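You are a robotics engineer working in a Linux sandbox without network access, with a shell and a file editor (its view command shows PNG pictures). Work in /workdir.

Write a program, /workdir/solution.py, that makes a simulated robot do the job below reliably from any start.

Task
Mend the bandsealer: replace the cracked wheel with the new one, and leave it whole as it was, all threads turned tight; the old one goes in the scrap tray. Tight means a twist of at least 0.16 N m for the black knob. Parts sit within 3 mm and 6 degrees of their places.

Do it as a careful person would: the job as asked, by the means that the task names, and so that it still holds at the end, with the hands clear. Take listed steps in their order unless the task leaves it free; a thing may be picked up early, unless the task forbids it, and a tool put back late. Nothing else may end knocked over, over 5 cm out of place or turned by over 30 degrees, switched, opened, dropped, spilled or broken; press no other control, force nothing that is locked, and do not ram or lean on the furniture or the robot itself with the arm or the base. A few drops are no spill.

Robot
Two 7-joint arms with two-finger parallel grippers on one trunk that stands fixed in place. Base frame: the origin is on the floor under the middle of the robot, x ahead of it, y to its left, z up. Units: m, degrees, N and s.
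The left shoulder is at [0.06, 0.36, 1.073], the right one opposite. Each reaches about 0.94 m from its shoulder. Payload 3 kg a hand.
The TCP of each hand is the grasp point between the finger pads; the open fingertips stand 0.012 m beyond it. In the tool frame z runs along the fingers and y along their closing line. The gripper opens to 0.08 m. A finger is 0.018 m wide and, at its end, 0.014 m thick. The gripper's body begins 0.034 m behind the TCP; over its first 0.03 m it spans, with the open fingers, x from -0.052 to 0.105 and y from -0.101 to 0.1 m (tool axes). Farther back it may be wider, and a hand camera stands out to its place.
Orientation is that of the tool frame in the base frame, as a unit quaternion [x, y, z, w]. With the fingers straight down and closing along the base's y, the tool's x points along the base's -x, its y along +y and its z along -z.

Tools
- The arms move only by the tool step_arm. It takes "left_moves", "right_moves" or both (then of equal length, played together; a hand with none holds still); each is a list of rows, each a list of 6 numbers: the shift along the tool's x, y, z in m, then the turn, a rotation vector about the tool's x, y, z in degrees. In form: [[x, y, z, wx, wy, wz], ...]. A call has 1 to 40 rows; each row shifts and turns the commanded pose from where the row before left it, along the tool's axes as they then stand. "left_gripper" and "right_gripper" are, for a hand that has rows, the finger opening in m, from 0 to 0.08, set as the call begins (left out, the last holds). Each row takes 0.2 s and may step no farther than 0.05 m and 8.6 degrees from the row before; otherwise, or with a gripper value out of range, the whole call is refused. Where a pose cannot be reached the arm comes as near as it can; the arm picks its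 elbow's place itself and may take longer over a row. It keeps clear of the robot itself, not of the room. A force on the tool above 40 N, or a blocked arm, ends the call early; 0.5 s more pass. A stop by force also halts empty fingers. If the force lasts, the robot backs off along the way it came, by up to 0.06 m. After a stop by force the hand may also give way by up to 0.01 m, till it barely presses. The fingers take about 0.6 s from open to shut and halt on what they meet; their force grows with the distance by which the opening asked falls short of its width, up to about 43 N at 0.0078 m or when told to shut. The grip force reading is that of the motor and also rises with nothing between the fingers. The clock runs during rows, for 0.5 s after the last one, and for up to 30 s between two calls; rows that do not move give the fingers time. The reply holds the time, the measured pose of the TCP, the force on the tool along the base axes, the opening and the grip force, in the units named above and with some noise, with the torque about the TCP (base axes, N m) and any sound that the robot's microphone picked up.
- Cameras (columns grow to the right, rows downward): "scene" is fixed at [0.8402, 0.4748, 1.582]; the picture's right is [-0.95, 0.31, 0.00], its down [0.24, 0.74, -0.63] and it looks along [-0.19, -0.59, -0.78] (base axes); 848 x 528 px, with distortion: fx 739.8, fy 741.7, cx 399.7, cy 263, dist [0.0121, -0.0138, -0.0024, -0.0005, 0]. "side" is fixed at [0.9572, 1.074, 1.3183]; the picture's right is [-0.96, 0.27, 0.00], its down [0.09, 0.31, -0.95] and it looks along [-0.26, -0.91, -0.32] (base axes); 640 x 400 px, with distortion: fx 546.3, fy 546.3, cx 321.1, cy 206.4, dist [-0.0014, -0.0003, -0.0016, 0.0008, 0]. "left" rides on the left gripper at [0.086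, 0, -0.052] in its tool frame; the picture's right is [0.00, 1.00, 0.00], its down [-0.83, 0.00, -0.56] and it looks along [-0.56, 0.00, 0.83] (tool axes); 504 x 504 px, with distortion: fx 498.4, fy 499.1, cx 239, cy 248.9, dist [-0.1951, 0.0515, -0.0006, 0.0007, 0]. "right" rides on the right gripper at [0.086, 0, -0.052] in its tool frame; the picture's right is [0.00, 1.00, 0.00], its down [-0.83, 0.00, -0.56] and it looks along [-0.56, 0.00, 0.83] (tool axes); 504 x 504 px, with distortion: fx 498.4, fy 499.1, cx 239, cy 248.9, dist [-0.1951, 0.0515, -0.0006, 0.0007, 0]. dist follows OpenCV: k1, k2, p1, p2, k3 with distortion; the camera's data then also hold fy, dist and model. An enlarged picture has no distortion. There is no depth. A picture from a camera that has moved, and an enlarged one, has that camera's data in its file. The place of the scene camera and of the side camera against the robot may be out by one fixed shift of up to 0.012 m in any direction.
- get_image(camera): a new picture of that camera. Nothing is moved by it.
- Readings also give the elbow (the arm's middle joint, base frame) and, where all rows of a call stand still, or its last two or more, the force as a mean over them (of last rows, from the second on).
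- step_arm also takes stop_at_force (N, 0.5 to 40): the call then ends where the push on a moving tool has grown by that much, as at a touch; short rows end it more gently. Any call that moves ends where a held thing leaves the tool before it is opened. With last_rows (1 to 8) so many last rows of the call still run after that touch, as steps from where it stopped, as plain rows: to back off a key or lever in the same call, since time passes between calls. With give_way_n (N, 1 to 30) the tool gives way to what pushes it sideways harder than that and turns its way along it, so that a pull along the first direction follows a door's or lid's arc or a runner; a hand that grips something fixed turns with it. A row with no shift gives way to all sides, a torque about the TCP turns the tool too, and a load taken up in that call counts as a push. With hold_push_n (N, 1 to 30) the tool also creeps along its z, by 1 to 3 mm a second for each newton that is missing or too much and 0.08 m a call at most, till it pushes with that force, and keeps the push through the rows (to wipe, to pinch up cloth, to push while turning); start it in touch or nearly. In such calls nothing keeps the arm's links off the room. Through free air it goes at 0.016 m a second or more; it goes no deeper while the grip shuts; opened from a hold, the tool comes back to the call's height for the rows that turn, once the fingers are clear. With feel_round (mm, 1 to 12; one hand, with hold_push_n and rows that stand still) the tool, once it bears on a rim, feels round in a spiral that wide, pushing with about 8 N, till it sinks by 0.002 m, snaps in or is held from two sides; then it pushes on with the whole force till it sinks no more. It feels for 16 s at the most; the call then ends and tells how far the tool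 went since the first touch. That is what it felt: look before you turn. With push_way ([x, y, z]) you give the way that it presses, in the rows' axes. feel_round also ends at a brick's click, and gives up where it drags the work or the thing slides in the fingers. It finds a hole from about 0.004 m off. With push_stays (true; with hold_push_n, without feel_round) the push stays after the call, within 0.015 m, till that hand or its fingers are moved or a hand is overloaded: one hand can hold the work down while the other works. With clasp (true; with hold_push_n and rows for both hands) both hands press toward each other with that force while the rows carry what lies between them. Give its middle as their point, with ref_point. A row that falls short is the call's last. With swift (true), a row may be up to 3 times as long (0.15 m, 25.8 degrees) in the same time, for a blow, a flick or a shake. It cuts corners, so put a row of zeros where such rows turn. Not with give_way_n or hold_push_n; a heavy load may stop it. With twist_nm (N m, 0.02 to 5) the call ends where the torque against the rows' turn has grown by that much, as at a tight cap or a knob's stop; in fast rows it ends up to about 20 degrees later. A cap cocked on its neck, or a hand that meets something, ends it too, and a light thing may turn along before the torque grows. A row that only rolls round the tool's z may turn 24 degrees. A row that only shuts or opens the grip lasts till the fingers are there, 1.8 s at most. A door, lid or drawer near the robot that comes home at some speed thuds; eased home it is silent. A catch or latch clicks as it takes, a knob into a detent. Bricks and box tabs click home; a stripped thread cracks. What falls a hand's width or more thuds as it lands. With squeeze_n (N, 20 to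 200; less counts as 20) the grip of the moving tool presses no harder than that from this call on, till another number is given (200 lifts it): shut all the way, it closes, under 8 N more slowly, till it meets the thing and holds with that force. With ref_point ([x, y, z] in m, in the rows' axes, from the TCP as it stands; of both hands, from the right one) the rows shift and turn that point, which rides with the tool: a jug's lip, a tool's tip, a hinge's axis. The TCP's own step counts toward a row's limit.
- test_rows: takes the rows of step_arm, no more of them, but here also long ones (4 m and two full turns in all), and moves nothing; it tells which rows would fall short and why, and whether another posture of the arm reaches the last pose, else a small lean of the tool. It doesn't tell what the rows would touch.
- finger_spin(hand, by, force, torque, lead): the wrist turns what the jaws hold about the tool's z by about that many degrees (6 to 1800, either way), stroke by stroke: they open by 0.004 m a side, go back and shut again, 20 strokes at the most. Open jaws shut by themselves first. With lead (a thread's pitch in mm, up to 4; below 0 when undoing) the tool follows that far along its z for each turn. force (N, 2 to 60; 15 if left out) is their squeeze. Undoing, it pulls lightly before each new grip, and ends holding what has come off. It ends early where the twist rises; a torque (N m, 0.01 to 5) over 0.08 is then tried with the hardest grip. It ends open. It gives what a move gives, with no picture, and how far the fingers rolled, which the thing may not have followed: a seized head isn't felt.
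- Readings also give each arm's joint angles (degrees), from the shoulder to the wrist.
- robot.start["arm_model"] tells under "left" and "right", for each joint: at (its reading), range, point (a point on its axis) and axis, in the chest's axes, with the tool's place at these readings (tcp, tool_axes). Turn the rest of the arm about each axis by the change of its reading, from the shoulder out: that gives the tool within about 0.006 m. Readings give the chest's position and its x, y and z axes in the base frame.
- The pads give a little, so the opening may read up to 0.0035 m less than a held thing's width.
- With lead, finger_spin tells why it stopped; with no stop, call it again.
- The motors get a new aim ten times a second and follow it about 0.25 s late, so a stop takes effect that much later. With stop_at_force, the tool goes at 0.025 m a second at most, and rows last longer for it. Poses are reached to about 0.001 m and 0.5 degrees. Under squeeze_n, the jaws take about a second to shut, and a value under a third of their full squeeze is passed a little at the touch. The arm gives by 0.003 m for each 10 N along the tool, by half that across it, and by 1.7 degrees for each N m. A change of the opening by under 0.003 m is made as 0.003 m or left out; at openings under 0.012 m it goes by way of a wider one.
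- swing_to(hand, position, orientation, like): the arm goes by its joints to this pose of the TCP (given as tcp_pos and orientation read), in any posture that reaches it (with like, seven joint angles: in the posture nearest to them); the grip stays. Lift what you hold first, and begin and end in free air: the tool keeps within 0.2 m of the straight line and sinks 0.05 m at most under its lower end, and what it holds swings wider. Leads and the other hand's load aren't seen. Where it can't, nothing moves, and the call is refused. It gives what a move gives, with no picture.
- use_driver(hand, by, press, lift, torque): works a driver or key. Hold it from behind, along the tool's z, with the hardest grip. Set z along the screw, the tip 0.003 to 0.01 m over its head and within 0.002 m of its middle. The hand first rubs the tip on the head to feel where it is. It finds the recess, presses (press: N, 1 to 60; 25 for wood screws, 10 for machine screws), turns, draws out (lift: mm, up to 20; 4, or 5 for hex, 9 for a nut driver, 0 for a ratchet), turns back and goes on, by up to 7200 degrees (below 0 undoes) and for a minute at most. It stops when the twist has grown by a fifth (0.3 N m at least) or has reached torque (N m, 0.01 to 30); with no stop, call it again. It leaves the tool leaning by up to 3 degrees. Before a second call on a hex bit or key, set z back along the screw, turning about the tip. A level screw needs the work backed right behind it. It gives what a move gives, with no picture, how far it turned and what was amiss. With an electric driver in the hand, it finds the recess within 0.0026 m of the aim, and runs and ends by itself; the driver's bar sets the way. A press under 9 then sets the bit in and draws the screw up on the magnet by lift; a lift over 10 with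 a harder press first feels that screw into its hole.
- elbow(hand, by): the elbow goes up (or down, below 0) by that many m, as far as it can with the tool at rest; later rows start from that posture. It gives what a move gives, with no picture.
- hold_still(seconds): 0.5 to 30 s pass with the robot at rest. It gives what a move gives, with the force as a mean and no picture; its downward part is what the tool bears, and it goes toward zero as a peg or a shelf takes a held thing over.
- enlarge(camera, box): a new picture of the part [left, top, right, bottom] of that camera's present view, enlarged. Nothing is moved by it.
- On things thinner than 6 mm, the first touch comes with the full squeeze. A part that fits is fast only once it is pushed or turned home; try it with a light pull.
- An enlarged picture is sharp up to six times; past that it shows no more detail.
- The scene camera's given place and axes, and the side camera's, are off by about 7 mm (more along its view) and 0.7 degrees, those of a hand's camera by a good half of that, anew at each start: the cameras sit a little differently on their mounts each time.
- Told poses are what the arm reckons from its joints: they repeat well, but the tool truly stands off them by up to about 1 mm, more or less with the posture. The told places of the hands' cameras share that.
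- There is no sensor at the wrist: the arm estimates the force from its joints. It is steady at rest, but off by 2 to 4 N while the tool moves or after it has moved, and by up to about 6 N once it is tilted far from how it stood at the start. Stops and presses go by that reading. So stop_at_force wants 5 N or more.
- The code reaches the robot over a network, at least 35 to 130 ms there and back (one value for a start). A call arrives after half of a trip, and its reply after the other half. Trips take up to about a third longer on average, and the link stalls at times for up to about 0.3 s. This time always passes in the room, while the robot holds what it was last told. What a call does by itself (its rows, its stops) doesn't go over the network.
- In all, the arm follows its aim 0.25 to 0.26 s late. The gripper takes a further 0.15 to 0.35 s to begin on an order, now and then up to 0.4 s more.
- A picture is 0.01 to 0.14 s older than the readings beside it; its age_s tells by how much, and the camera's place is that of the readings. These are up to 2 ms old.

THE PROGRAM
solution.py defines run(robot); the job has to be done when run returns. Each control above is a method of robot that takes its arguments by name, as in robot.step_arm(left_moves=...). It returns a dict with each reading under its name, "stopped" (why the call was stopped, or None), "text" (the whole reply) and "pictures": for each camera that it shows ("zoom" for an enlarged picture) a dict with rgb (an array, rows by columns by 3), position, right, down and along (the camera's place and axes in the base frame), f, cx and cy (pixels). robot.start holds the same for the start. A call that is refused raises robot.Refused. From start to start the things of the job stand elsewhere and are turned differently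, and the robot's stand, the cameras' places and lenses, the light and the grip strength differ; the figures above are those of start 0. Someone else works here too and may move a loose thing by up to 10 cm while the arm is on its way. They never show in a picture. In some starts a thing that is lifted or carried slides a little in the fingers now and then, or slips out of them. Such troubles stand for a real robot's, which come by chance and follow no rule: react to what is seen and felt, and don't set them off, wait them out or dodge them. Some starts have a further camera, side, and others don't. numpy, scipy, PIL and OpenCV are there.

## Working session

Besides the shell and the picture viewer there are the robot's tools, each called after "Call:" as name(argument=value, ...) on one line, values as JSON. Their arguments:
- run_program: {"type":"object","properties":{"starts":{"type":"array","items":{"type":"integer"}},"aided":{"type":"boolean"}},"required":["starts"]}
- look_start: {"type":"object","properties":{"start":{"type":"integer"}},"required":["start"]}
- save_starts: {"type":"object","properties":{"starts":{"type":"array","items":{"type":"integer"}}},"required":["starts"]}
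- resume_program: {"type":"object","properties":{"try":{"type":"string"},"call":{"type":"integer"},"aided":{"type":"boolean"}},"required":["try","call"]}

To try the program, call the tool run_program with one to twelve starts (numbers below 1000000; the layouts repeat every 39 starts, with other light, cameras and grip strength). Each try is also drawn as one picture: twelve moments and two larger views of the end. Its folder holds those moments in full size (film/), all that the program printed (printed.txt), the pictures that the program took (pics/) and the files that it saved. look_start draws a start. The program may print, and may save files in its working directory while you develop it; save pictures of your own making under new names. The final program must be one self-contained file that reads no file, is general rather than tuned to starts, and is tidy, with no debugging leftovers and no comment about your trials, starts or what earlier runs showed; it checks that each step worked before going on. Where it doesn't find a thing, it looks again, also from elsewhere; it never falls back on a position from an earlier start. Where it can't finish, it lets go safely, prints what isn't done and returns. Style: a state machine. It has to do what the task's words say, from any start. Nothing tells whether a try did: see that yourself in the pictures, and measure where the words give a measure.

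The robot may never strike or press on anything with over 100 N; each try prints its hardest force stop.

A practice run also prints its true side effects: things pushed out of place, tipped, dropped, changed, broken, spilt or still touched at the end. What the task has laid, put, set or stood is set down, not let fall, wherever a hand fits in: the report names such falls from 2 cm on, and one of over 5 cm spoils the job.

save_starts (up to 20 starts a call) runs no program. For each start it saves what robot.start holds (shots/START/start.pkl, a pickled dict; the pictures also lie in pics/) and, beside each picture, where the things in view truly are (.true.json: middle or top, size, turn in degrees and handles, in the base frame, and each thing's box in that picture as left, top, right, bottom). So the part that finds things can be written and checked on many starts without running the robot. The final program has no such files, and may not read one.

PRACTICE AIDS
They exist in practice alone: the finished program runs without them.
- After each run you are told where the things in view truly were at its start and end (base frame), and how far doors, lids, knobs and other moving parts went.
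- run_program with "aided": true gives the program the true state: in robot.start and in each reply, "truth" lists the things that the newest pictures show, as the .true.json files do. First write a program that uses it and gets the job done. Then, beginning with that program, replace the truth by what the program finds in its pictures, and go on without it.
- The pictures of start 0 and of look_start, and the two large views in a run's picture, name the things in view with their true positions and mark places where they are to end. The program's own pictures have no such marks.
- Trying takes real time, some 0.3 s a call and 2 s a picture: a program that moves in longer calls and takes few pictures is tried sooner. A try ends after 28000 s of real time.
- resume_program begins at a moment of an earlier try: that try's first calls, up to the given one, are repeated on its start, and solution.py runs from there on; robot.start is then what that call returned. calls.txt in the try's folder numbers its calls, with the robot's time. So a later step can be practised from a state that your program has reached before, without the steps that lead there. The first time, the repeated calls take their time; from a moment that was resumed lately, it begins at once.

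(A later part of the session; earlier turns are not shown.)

Call:
run_program(starts=[215,221,260,244,229,220,222,223,224,225,226,227], aided=true)

```text
start 215: the program ran to its end; ended at 639 s after 173 calls; force stops 0; side effects: none; picture: runs/024_start215/film.png
truly, at the start (base frame, m): new wheel middle [0.817, 0.096, 0.752], turned -97.0 degrees; black knob middle [0.721, -0.19, 0.846], turned -90.0 degrees; cracked wheel middle [0.721, -0.19, 0.824], turned -90.0 degrees; band scrap top [0.799, -0.39, 0.744], turned -69.0 degrees
truly, at the end (base frame, m): new wheel middle [0.721, -0.19, 0.824], turned 90.0 degrees; black knob middle [0.721, -0.19, 0.846], turned -43.0 degrees; cracked wheel middle [0.799, -0.391, 0.756], turned -39.0 degrees; band scrap top [0.8, -0.39, 0.744], turned -69.0 degrees
The new wheel is on, the knob is tight, and the cracked wheel lies in the scrap tray.
{} END

start 221: the program ran to its end; ended at 645 s after 168 calls; force stops 0; side effects: none; picture: runs/024_start221/film.png
truly, at the start (base frame, m): new wheel middle [0.923, 0.259, 0.752], turned -105.0 degrees; black knob middle [0.588, 0.134, 0.846], turned -135.0 degrees; cracked wheel middle [0.588, 0.134, 0.824], turned -135.0 degrees; band scrap top [0.548, -0.071, 0.744], turned -155.0 degrees; band sealer leaflet middle [0.804, -0.118, 0.873], turned -141.0 degrees; scrap tray middle [0.548, -0.071, 0.755], turned -155.0 degrees
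truly, at the end (base frame, m): new wheel middle [0.588, 0.134, 0.824], turned -135.0 degrees; black knob middle [0.588, 0.134, 0.846], turned -38.0 degrees; cracked wheel middle [0.54, -0.076, 0.756], turned -106.0 degrees; band scrap top [0.548, -0.071, 0.744], turned -155.0 degrees
The new wheel is on, the knob is tight, and the cracked wheel lies in the scrap tray.
{} END

start 260: the program ran to its end; ended at 631 s after 167 calls; force stops 0; side effects: none; picture: runs/024_start260/film.png
truly, at the start (base frame, m): new wheel middle [0.923, 0.259, 0.752], turned -105.0 degrees; black knob middle [0.588, 0.134, 0.846], turned -135.0 degrees; cracked wheel middle [0.588, 0.134, 0.824], turned -135.0 degrees; band scrap top [0.548, -0.07, 0.744], turned -155.0 degrees; band sealer leaflet middle [0.804, -0.118, 0.873], turned -141.0 degrees; scrap tray middle [0.548, -0.07, 0.755], turned -155.0 degrees
truly, at the end (base frame, m): new wheel middle [0.588, 0.134, 0.824], turned -135.0 degrees; black knob middle [0.588, 0.134, 0.846], turned -31.0 degrees; cracked wheel middle [0.555, -0.068, 0.756], turned 104.0 degrees; band scrap top [0.549, -0.071, 0.744], turned -155.0 degrees
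The new wheel is on, the knob is tight, and the cracked wheel lies in the scrap tray.
{} END

start 244: the program ran to its end; ended at 639 s after 176 calls; force stops 0; side effects: none; picture: runs/024_start244/film.png
truly, at the start (base frame, m): new wheel middle [0.942, 0.27, 0.752], turned -172.0 degrees; black knob middle [0.658, 0.063, 0.846], turned -135.0 degrees; cracked wheel middle [0.658, 0.063, 0.824], turned -135.0 degrees; band scrap top [0.598, -0.185, 0.744], turned -136.0 degrees; scrap tray middle [0.598, -0.185, 0.755], turned -136.0 degrees
truly, at the end (base frame, m): new wheel middle [0.658, 0.063, 0.824], turned -135.0 degrees; black knob middle [0.658, 0.063, 0.846], turned -68.0 degrees; cracked wheel middle [0.599, -0.185, 0.756], turned 66.0 degrees; band scrap top [0.598, -0.186, 0.744], turned -136.0 degrees
The new wheel is on, the knob is tight, and the cracked wheel lies in the scrap tray.
{} END

start 229: the program ran to its end; ended at 668 s after 179 calls; force stops 0; side effects: none; picture: runs/024_start229/film.png
truly, at the start (base frame, m): new wheel middle [0.783, 0.171, 0.752], turned 132.0 degrees; black knob middle [0.721, -0.19, 0.846], turned -90.0 degrees; cracked wheel middle [0.721, -0.19, 0.824], turned -90.0 degrees; band scrap top [0.83, -0.351, 0.744], turned -107.0 degrees
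truly, at the end (base frame, m): new wheel middle [0.721, -0.19, 0.824], turned -2.0 degrees; black knob middle [0.721, -0.19, 0.846], turned -82.0 degrees; cracked wheel middle [0.833, -0.355, 0.756], turned -15.0 degrees; band scrap top [0.831, -0.351, 0.744], turned -107.0 degrees
The new wheel is on, the knob is tight, and the cracked wheel lies in the scrap tray.
{} END

start 220: the program ran to its end; ended at 595 s after 149 calls; force stops 0; side effects: none; picture: runs/024_start220/film.png
truly, at the start (base frame, m): new wheel middle [0.784, 0.084, 0.752], turned -2.0 degrees; black knob middle [0.588, 0.134, 0.846], turned -135.0 degrees; cracked wheel middle [0.588, 0.134, 0.824], turned -135.0 degrees; band scrap top [0.494, -0.064, 0.744], turned -123.0 degrees; scrap tray middle [0.494, -0.064, 0.755], turned -123.0 degrees; band sealer leaflet middle [0.871, -0.09, 0.873], turned -134.0 degrees
truly, at the end (base frame, m): new wheel middle [0.588, 0.134, 0.824], turned 46.0 degrees; black knob middle [0.588, 0.134, 0.846], turned -28.0 degrees; cracked wheel middle [0.494, -0.066, 0.756], turned 88.0 degrees; band scrap top [0.494, -0.064, 0.744], turned -123.0 degrees
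The new wheel is on, the knob is tight, and the cracked wheel lies in the scrap tray.
{} END

start 222: the program ran to its end; ended at 645 s after 169 calls; force stops 0; side effects: none; picture: runs/024_start222/film.png
truly, at the start (base frame, m): new wheel middle [0.857, -0.366, 0.752], turned -106.0 degrees; black knob middle [0.66, -0.271, 0.846], turned 180.0 degrees; cracked wheel middle [0.66, -0.271, 0.824], turned -180.0 degrees; band scrap top [0.457, -0.393, 0.744], turned 154.0 degrees; scrap tray middle [0.457, -0.393, 0.755], turned 154.0 degrees
truly, at the end (base frame, m): new wheel middle [0.66, -0.271, 0.824], turned -90.0 degrees; black knob middle [0.66, -0.271, 0.846], turned -158.0 degrees; cracked wheel middle [0.456, -0.395, 0.756], turned -116.0 degrees; band scrap top [0.457, -0.393, 0.744], turned 154.0 degrees; scrap tray middle [0.457, -0.393, 0.755], turned 154.0 degrees
The new wheel is on, the knob is tight, and the cracked wheel lies in the scrap tray.
{} END

start 223: the program ran to its end; ended at 601 s after 155 calls; force stops 0; side effects: none; picture: runs/024_start223/film.png
truly, at the start (base frame, m): new wheel middle [0.807, 0.175, 0.752], turned 18.0 degrees; black knob middle [0.552, 0.169, 0.846], turned -135.0 degrees; cracked wheel middle [0.552, 0.169, 0.824], turned -135.0 degrees; band scrap top [0.5, -0.029, 0.744], turned -146.0 degrees; band sealer leaflet middle [0.753, -0.118, 0.873], turned -134.0 degrees; scrap tray middle [0.5, -0.029, 0.755], turned -146.0 degrees
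truly, at the end (base frame, m): new wheel middle [0.552, 0.169, 0.824], turned 45.0 degrees; black knob middle [0.552, 0.169, 0.846], turned -31.0 degrees; cracked wheel middle [0.505, -0.029, 0.756], turned -117.0 degrees; band scrap top [0.5, -0.029, 0.744], turned -146.0 degrees
The new wheel is on, the knob is tight, and the cracked wheel lies in the scrap tray.
{} END

start 224: the program ran to its end; ended at 615 s after 146 calls; force stops 0; side effects: none; picture: runs/024_start224/film.png
truly, at the start (base frame, m): new wheel middle [0.518, -0.412, 0.752], turned -82.0 degrees; black knob middle [0.51, -0.271, 0.846], turned 180.0 degrees; cracked wheel middle [0.51, -0.271, 0.824], turned -180.0 degrees; band scrap top [0.375, -0.422, 0.744], turned -174.0 degrees; band sealer leaflet middle [0.51, -0.646, 0.873], turned 179.0 degrees; scrap tray middle [0.375, -0.422, 0.755], turned -174.0 degrees
truly, at the end (base frame, m): new wheel middle [0.51, -0.271, 0.824], turned 90.0 degrees; black knob middle [0.51, -0.271, 0.846], turned -32.0 degrees; cracked wheel middle [0.385, -0.423, 0.756], turned -104.0 degrees; band scrap top [0.375, -0.422, 0.744], turned -174.0 degrees; band sealer leaflet middle [0.51, -0.646, 0.873], turned 179.0 degrees; scrap tray middle [0.375, -0.422, 0.755], turned -174.0 degrees
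The new wheel is on, the knob is tight, and the cracked wheel lies in the scrap tray.
{} END

start 225: the program ran to its end; ended at 664 s after 190 calls; force stops 0; side effects: none; picture: runs/024_start225/film.png
truly, at the start (base frame, m): new wheel middle [0.89, 0.139, 0.752], turned 47.0 degrees; black knob middle [0.588, 0.134, 0.846], turned -135.0 degrees; cracked wheel middle [0.588, 0.134, 0.824], turned -135.0 degrees; band scrap top [0.486, -0.082, 0.744], turned -128.0 degrees; scrap tray middle [0.486, -0.082, 0.755], turned -128.0 degrees; band sealer leaflet middle [0.813, -0.189, 0.873], turned -129.0 degrees
truly, at the end (base frame, m): new wheel middle [0.588, 0.133, 0.824], turned 45.0 degrees; black knob middle [0.588, 0.134, 0.846], turned -40.0 degrees; cracked wheel middle [0.485, -0.082, 0.756], turned 141.0 degrees; band scrap top [0.486, -0.083, 0.744], turned -128.0 degrees
Could not put the new wheel on the shaft: the new wheel slipped out of the fingers.
The new wheel is on, the knob is tight, and the cracked wheel lies in the scrap tray.
{'FIT_NEW': 2} END

start 226: the program ran to its end; ended at 670 s after 173 calls; force stops 0; side effects: none; picture: runs/024_start226/film.png
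truly, at the start (base frame, m): new wheel middle [0.77, -0.019, 0.752], turned 141.0 degrees; black knob middle [0.658, 0.063, 0.846], turned -135.0 degrees; cracked wheel middle [0.658, 0.063, 0.824], turned -135.0 degrees; band scrap top [0.673, -0.139, 0.744], turned -108.0 degrees; scrap tray middle [0.673, -0.139, 0.755], turned -108.0 degrees
truly, at the end (base frame, m): new wheel middle [0.658, 0.063, 0.824], turned 136.0 degrees; black knob middle [0.658, 0.063, 0.846], turned -32.0 degrees; cracked wheel middle [0.674, -0.138, 0.756], turned 102.0 degrees; band scrap top [0.673, -0.139, 0.744], turned -108.0 degrees
The new wheel is on, the knob is tight, and the cracked wheel lies in the scrap tray.
{} END

start 227: the program ran to its end; ended at 589 s after 155 calls; force stops 0; side effects: none; picture: runs/024_start227/film.png
truly, at the start (base frame, m): new wheel middle [0.745, 0.066, 0.752], turned -19.0 degrees; black knob middle [0.658, 0.204, 0.846], turned -135.0 degrees; cracked wheel middle [0.658, 0.204, 0.824], turned -135.0 degrees; band scrap top [0.552, 0.046, 0.744], turned -123.0 degrees; scrap tray middle [0.552, 0.046, 0.755], turned -123.0 degrees
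truly, at the end (base frame, m): new wheel middle [0.658, 0.204, 0.824], turned 135.0 degrees; black knob middle [0.658, 0.204, 0.846], turned -33.0 degrees; cracked wheel middle [0.554, 0.046, 0.756], turned 147.0 degrees; band scrap top [0.552, 0.045, 0.744], turned -123.0 degrees
The new wheel is on, the knob is tight, and the cracked wheel lies in the scrap tray.
{} END
```

```bash
cd /workdir && wc -l final.py && awk 'length>120' final.py | head -20 && ls && ls src
```

```text
1519 final.py
        return [part for part in (self.knob, self.old, self.new) if part is not self.hand.part and part.pose is not None]
__pycache__
build.sh
cal1.py
cal2.py
cal2t.py
cal3.py
cal4.py
col.py
d26.npy
d26t.npy
dev.py
e1.py
e2.py
e3.py
e4.py
e5.py
e6.py
e7.py
ed.py
final.py
geo.py
lg.sh
lib0.py
lq.sh
m.py
mon.sh
mon.txt
mont.py
o0
o1
p26.pkl
per.py
pics
r0.pkl
r1.pkl
runs
s.py
shots
solution.py
src
src_v1
src_v2
src_v3
src_v4
start0
summ.py
t1.py
t10.py
t11.py
t12.py
t13.py
t14.py
t15.py
t16.py
t17.py
t18.py
t18b.py
t19.py
t2.py
t20.py
t21.py
t22.py
t23.py
t24.py
t25.py
t26.py
t27.py
t28.py
t29.py
t3.py
t30.py
t31.py
t32.py
t33.py
t34.py
t35.py
t36.py
t4.py
t5.py
t6.py
t7.py
t8.py
t9.py
tab.py
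v
a_head.py
b_view.py
c_fit.py
d_hand.py
e_room.py
f_job.py
g_job.py
x_collect.py
x_shape.py
x_twist.py
z_debug.py
z_fault.py
```

```bash
cd /workdir && cat src/a_head.py src/b_view.py
```

```text
"""Mend the band sealer: swap its cracked pressure wheel for the new one.

The job is a state machine (class Job). Parts are spotted by colour and then measured by fitting
their outlines in the hand cameras' pictures. What stands around is mapped by stereo, and each
grip is chosen for reach and clearance. Lengths are in m, angles in degrees, forces in N.
A pose is a 4x4 matrix; a part's pose lies at the middle of its top face.
"""
from collections import Counter
from dataclasses import dataclass
from enum import Enum
from functools import cached_property, partial
from itertools import product
from typing import Callable

import cv2
import numpy as np
from scipy.ndimage import gaussian_filter1d, map_coordinates
from scipy.optimize import least_squares
from scipy.spatial.transform import Rotation, Slerp

UP = np.array([0.0, 0.0, 1.0])

# The parts.
WHEEL_R, WHEEL_H, TYRE_CHAMFER = 0.026, 0.024, 0.0015
HUB_R, HUB_H, HOLE_HALF = 0.016, 0.001, 0.0063
KNOB_R, KNOB_H, KNOB_LOBE, KNOB_CHAMFER, BORE_R = 0.0148, 0.020, 0.0006, 0.0011, 0.0041
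TRAY_HALF, TRAY_H, TRAY_WALL = np.array([0.055, 0.065]), 0.03, 0.004
THREAD_PITCH = 1.25  # mm
THREAD_LENGTH = 0.008  # the knob takes its thread this far above its seat
TIGHT = 0.35  # N m, with a margin over the 0.16 that the job asks

# The sealer's frame: on the shaft, level with the seated wheel's top; y points to the drive wheel.
DECK_Z, BENCH_Z, STUD_TOP = -0.030, -0.096, 0.013
DRIVE_WHEEL, DRIVE_WHEEL_R = np.array([0.0, 0.0539, -0.001]), 0.0259
PULLEYS, PULLEY_R = np.array([[x, y, -0.0072] for x in (-0.0656, -0.1373) for y in (0.0126, 0.0406)]), 0.0114
HEATERS = np.array([[x, y, -0.010] for x in (-0.09, -0.11) for y in (0.013, 0.041)])
BARE_DECK = np.array([[x, y, DECK_Z] for x in (-0.08, -0.12) for y in (-0.025, 0.085)])
DECK_BOX = (-0.153, 0.088, -0.038, 0.102, DECK_Z)  # x from, x to, y from, y to, top
SEALER_BOXES = [DECK_BOX, (-0.15, -0.052, -0.001, 0.054, -0.006), (0.043, 0.067, -0.05, -0.038, -0.045),
                (-0.175, 0.11, 0.018, 0.046, -0.088)]
SEALER_POSTS = [(DRIVE_WHEEL, DRIVE_WHEEL_R), (DRIVE_WHEEL + 0.006 * UP, 0.005), (STUD_TOP * UP, 0.008)]
KNOB_REST = np.array([0.064, 0.078, DECK_Z])
RESTS = np.array([KNOB_REST, [0.056, -0.004, DECK_Z], [0.058, 0.012, DECK_Z], [-0.22, -0.05, BENCH_Z],
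                  *([x, -0.1, BENCH_Z] for x in (-0.16, -0.08, 0.0))])  # on the deck, and on the bench before it

# The robot. The camera mount's columns are the picture's right, down and along, and its place.
CAMERA_MOUNT = np.array([[0, -0.8264, -0.563, 0.086], [1, 0, 0, 0], [0, -0.563, 0.8264, -0.052], [0, 0, 0, 1]])
WRIST_BACK, WRIST_ASIDE, ARM_R = 0.207, 0.088, 0.062  # from the TCP to the wrist's middle, and the links' radius
HAND_BOXES = [(-0.022, 0.022, -0.103, 0.103, -0.05, -0.034), (-0.031, 0.031, -0.103, 0.103, -0.11, -0.05),
              (-0.053, -0.03, -0.017, 0.017, -0.085, -0.046), (0.07, 0.111, -0.015, 0.015, -0.09, -0.049)]
FINGER_TAPER = ([-0.034, -0.022, 0.012], [0.027, 0.027, 0.014])  # places along the tool, and thickness there
PAD_MIDDLE = 0.005  # the middle of the pads' contact with a part lies this far beyond the TCP
FRONT = np.array([0.42, 0.0])  # the free space before the robot, from which a hand looks around
USUAL_BENCH = 0.74  # the height at which the search begins; the real one is measured
HIGH, LOW = 0.36, 0.18  # the TCP's heights over the bench to look around, and to look closer
CRUISE = 0.13  # its least height on the way, which clears the loose things wherever they may have been moved
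HOVER = 0.06  # how far the TCP stands off a part to measure it
TAKE_PLAY, LEAVE_PLAY = 0.015, 0.008  # the fingers stand so much wider than a part to take it, and to leave it
TOUCH, PULL, SQUEEZE = 8.0, 25.0, 40.0
STILL = [0.0] * 6
FAINT, FAIR, GOOD = 0.2, 0.4, 0.65  # ratings of a part's fit to a picture
LEVEL = 5.0  # a part that is measured to tilt by less stands flat
SHAFT_LEAN = 22  # the most that a tool may lean while it takes a wheel off the shaft or puts one on
TRIES = 5  # of each step of the job


# ------------------------------------------------------------------------------------------ poses

def pose(position, rotation=np.eye(3)):
    matrix = np.eye(4)
    matrix[:3, :3], matrix[:3, 3] = rotation, position
    return matrix


def turn(axis, angle):
    return Rotation.from_euler(axis, angle, degrees=True).as_matrix()


def yawed(angle, position=(0, 0, 0)):
    return pose(position, turn("z", angle))


def nudge(matrix, x):
    """The pose shifted by x[:3] and turned by the rotation vector x[3:], along its own axes."""
    return matrix @ pose(x[:3], Rotation.from_rotvec(x[3:], degrees=True).as_matrix())


def raised(matrix, height):
    return pose(height * UP) @ matrix


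def backed(tool, distance=HOVER):
    return tool @ pose(-distance * UP)


def apply(matrix, points):
    return np.asarray(points) @ matrix[:3, :3].T + matrix[:3, 3]


def inverse(matrix):
    return np.linalg.inv(matrix)


def unit(vectors):
    return vectors / np.linalg.norm(vectors, axis=-1, keepdims=True)


def yaw_of(matrix):
    """Heading of a pose, read from its y axis, which stays level when a tool leans."""
    return np.degrees(np.arctan2(-matrix[..., 0, 1], matrix[..., 1, 1]))


def tilt_of(matrix):
    return np.degrees(np.arccos(np.clip(matrix[..., 2, 2], -1, 1)))


def lean_of(tool):
    return 180 - tilt_of(tool)


def levelled(matrix):
    return yawed(yaw_of(matrix), matrix[:3, 3])


def wrap(angle, period=360.0):
    return (angle + period / 2) % period - period / 2


def tool_pose(position, yaw, lean=0.0):
    """Fingers down, the camera facing along yaw; a positive lean tips the fingers that way too."""
    return pose(position, turn("z", yaw) @ turn("y", 180 - lean))


def apart(a, b):
    """Distance and angle between two poses."""
    angle = Rotation.from_matrix(a[:3, :3].T @ b[:3, :3]).magnitude()
    return np.linalg.norm(a[:3, 3] - b[:3, 3]), np.degrees(angle)


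def sideways(a, b):
    """The level distance between two poses."""
    return np.linalg.norm(a[:2, 3] - b[:2, 3])


# Grips on a round part: a row for each hold and lean, a column for each yaw. The plain rows come first;
# the others hold the part off its middle or by its brim, which serves only to get it out of a tight spot.
LEANS, YAWS = (-35, -25, -5, 5, 25, 35, *range(-70, 71, 10)), range(0, 360, 10)
HOLDS = [(ahead, 0, higher) for higher in (0, 0.004) for ahead in (0, 0.006, -0.006, 0.012, -0.012)]
GRIPS = np.array([[yawed(yaw) @ backed(tool_pose(hold - PAD_MIDDLE * UP, 0, lean), PAD_MIDDLE) for yaw in YAWS]
                  for hold in HOLDS for lean in LEANS])
GRIP_COSTS = np.array([[(np.linalg.norm(hold) / 0.004) ** 2] for hold in HOLDS for _ in LEANS])
PLAIN_ROWS, ALL_ROWS = np.arange(len(LEANS)), np.arange(len(GRIPS))

# The ways in which a dropped part may lie, and the angles from which a part settles flat when let go.
TOPPLES = [turn("z", yaw) @ turn("y", tilt) @ turn("z", -yaw)
           for tilt, end, step in ((20, 360, 45), (42, 360, 30), (66, 360, 22.5), (90, 180, 15))
           for yaw in np.arange(0, end, step)]
TIPS = (0, 15, -15, 30, -30)


# --------------------------------------------------------------------------------------- pictures

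class View:
    """A picture with its camera. For a hand camera, tool and opening tell where the fingers are."""

    def __init__(self, picture, camera=None, tool=None, opening=None):
        axes = np.stack([picture["right"], picture["down"], picture["along"]], 1)
        self.told = pose(picture["position"], axes)
        self.camera = self.told if camera is None else camera
        self.tool, self.opening = tool, opening
        self.rgb = np.asarray(picture["rgb"], np.float32)
        self.size = np.array(self.rgb.shape[1::-1])
        self.focal = np.array([picture["f"], picture.get("fy", picture["f"])])
        self.middle = np.array([picture["cx"], picture["cy"]])
        self.dist = np.array(picture.get("dist", np.zeros(5)), float)

    def pixels(self, local):
        """Pixels of points given in the camera's own frame."""
        depth = np.maximum(local[..., 2], 1e-3)
        x, y = np.clip(local[..., 0] / depth, -2, 2), np.clip(local[..., 1] / depth, -2, 2)
        k1, k2, p1, p2, k3 = self.dist
        r2 = x * x + y * y
        gain = 1 + r2 * (k1 + r2 * (k2 + r2 * k3))
        bent = [x * gain + 2 * p1 * x * y + p2 * (r2 + 2 * x * x), y * gain + p1 * (r2 + 2 * y * y) + 2 * p2 * x * y]
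        return np.stack(bent, -1) * self.focal + self.middle

    def project(self, points):
        return self.pixels(apply(inverse(self.camera), points))

    def sights(self, uv):
        """The lines of sight of pixels in the camera's own frame, at a depth of 1."""
        lens = np.array([[self.focal[0], 0, self.middle[0]], [0, self.focal[1], self.middle[1]], [0, 0, 1]])
        xy = cv2.undistortPoints(uv.reshape(-1, 1, 2), lens, self.dist).reshape(uv.shape)
        return np.concatenate([xy, np.ones_like(xy[..., :1])], -1)

    @staticmethod
    def sample(image, uv, outside=0.0):
        """Values of an image at a 2-D array of pixels."""
        image, uv = np.asarray(image, np.float32), uv.astype(np.float32)
        return cv2.remap(image, uv, None, cv2.INTER_LINEAR, borderValue=outside)

    def read(self, image, points):
        """Values of an image at a 2-D array of points; 0 outside the picture."""
        return self.sample(image, self.project(points))

    @cached_property
    def balanced(self):
        """The picture scaled so that its pale surfaces are a neutral 1."""
        sample = self.rgb[::4, ::4].reshape(-1, 3)
        high = sample.max(1)
        pale = sample[(high - sample.min(1) < 0.3 * high) & (high < 250)]
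        if len(pale) < 100:
            return self.rgb / max(high.mean(), 1.0)
        return self.rgb / np.median(pale[pale.max(1) >= np.percentile(pale.max(1), 40)], 0)

    @cached_property
    def light(self):
        return self.balanced.mean(2)

    @cached_property
    def shade(self):
        return np.log(self.light + 0.05)

    @cached_property
    def colourless(self):
        """Falls with the red, brown or yellow in a pixel, whatever its brightness."""
        red, blue = self.balanced[..., 0], self.balanced[..., 2]
        return (blue - red) / (blue + red + 0.1)

    @cached_property
    def clear(self):
        """Mask of the pixels that the hand's own fingers do not cover."""
        mask = np.ones(self.rgb.shape[:2], np.uint8)
        if self.tool is not None:
            for side in (-1, 1):
                corners = [[x, side * (self.opening / 2 + y), z] for x in (-0.011, 0.011)
                           for y, z in ((-0.001, 0.013), (0.016, 0.013), (-0.001, -0.03), (0.03, -0.02))]
                hull = cv2.convexHull(self.project(apply(self.tool, corners)).astype(np.int32))
                cv2.fillConvexPoly(mask, hull, 0)
        return mask > 0

    @cached_property
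    def detail(self):
        """Edges of brightness and of hue at an even contrast, and as a third layer the clear mask."""
        logs = np.log(self.balanced + 0.1)
        layers = np.dstack([logs.mean(2), 2 * (logs[..., 0] - logs[..., 1])])
        band = cv2.GaussianBlur(layers, (0, 0), 1.2) - cv2.GaussianBlur(layers, (0, 0), 4)
        band /= np.sqrt(cv2.GaussianBlur((band ** 2).sum(2), (0, 0), 4) + 0.005 ** 2)[..., None]
        return np.dstack([band, cv2.erode(self.clear.astype(np.uint8), np.ones((13, 13)))]).astype(np.float32)

    @cached_property
    def colours(self):
        hue, sat, value = cv2.split(cv2.cvtColor(cv2.GaussianBlur(self.balanced, (0, 0), 0.7), cv2.COLOR_RGB2HSV))
        hue = wrap(hue)
        masks = {"red": (hue > -15) & (hue < 14) & (sat > 0.4) & (value > 0.3),
                 "brown": (hue > 14) & (hue < 33) & (sat > 0.28) & (value > 0.2) & (value < 1.0),
                 "yellow": (hue > 36) & (hue < 62) & (sat > 0.38) & (value > 0.3),
                 "pale": (sat < 0.25) & (value > 0.7),
                 "dark": (sat < 0.3) & (value < 0.62) | (value < 0.2)}
        return {name: mask & self.clear for name, mask in masks.items()}


class Plan:
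    """A square grid of places around a point, onto which pictures are laid as if seen from above."""

    def __init__(self, middle, half, cell=0.002):
        self.cell = cell
        steps = np.arange(-half, half + cell / 2, cell)
        self.xy = np.stack(np.meshgrid(middle[0] + steps, middle[1] + steps), -1)

    def at(self, z):
        return np.dstack([self.xy, np.full(self.xy.shape[:2], z)])

    def offsets(self, reach):
        steps = np.arange(-round(reach / self.cell), round(reach / self.cell) + 1) * self.cell
        return np.meshgrid(steps, steps)

    def ring_mean(self, image, inner, outer):
        radius = np.hypot(*self.offsets(outer))
        kernel = ((radius >= inner) & (radius <= outer)).astype(np.float32)
        return cv2.filter2D(image, -1, kernel / kernel.sum(), borderType=cv2.BORDER_CONSTANT)

    def peaks(self, score, z, least, count=4):
        """The best separate places of a score map, as (score, point)."""
        score, found = score.copy(), []
        while len(found) < count and score.max() >= least:
            index = np.unravel_index(score.argmax(), score.shape)
            found.append((float(score[index]), np.append(self.xy[index], z)))
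            score[np.linalg.norm(self.xy - self.xy[index], axis=2) < 0.025] = -np.inf
        return found


def spot_sealer(view, plan):
    """Candidates (score, pose) for the sealer: a brown wheel with the drive wheel and heaters by it."""
    colours, found, z = view.colours, [], USUAL_BENCH - BENCH_Z
    yaws = np.arange(-180, 180, 2.0)
    metal = np.vstack([circle(0.014, 0, 4) + DRIVE_WHEEL, PULLEYS, BARE_DECK])
    brown = plan.ring_mean(view.read(colours["brown"], plan.at(z - 0.006)), 0.017, 0.025)
    for share, point in plan.peaks(brown, z, 0.3):
        frames = [yawed(yaw, point) for yaw in yaws]
        yellow = view.read(colours["yellow"], np.array([apply(f, HEATERS) for f in frames])).mean(1)
        pale = view.read(colours["pale"], np.array([apply(f, metal) for f in frames])).mean(1)
        score = share * gaussian_filter1d(yellow * pale ** 2, 2, mode="wrap")
        found.append((score.max(), frames[score.argmax()]))
    return [item for item in found if item[0] > 0.1]


def spot_tray(view, plan, bench, least=0.6):
    """The best candidate (score, pose) for the tray, if any; what the hand or a wheel hides counts neither way."""
    votes = np.where(view.colours["yellow"], 1.0, -1.0) * (view.clear & ~view.colours["brown"])
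    solid = np.minimum(view.read(votes, plan.at(bench + 0.003)), view.read(votes, plan.at(bench + TRAY_H - 0.002)))
    solid = cv2.morphologyEx(solid, cv2.MORPH_CLOSE, (np.hypot(*plan.offsets(WHEEL_R)) <= WHEEL_R).astype(np.uint8))
    x, y = plan.offsets(0.09)
    found = []
    for yaw in np.arange(0, 180, 3.0):
        c, s = np.cos(np.radians(yaw)), np.sin(np.radians(yaw))
        kernel = ((abs(c * x + s * y) < TRAY_HALF[0]) & (abs(c * y - s * x) < TRAY_HALF[1])).astype(np.float32)
        score = cv2.filter2D(solid, -1, kernel / kernel.sum(), borderType=cv2.BORDER_CONSTANT)
        found += [(value, yawed(yaw, point)) for value, point in plan.peaks(score, bench, least, 1)]
    return sorted(found, key=lambda item: -item[0])[:1]


def stereo_points(views):
    """Points on the edges that several views, taken a few cm apart, agree on (a plane sweep)."""
    first, step = views[0], 0.07
    rays = first.sights(np.dstack(np.meshgrid(*(np.arange(0.0, n, 2) for n in first.size))))
    wanted, nearness = first.detail[::2, ::2], np.arange(0.7, 7.5, step)
    costs = np.zeros((len(nearness), *rays.shape[:2]), np.float32)
    for view in views[1:]:
        offset = inverse(view.told) @ first.told
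        turned = rays @ offset[:3, :3].T
        for cost, near in zip(costs, nearness):
            seen = view.sample(view.detail, view.pixels(turned + near * offset[:3, 3]))
            mismatch = np.where(seen[..., 2] > 0.99, ((seen - wanted)[..., :2] ** 2).sum(2), 1)
            cost += cv2.blur(mismatch, (5, 5)) / (len(views) - 1)
    best = np.clip(costs.argmin(0), 1, len(nearness) - 2)
    before, at, after = (np.take_along_axis(costs, best[None] + i, 0)[0] for i in (-1, 0, 1))
    for aside in range(-3, 4):
        np.put_along_axis(costs, np.clip(best[None] + aside, 0, len(nearness) - 1), np.inf, 0)
    rival = costs.min(0)
    sure = np.where((at < 0.4 * rival) & (rival > 0.25) & (wanted[..., 2] > 0), best, -99).astype(np.int16)
    sure = cv2.filterSpeckles(sure, -99, 25, 1)[0] >= 0
    near = nearness[best] + step * np.clip(0.5 * (before - after) / (before - 2 * at + after + 1e-9), -0.5, 0.5)
    return apply(first.camera, (rays / near[..., None])[sure])
```

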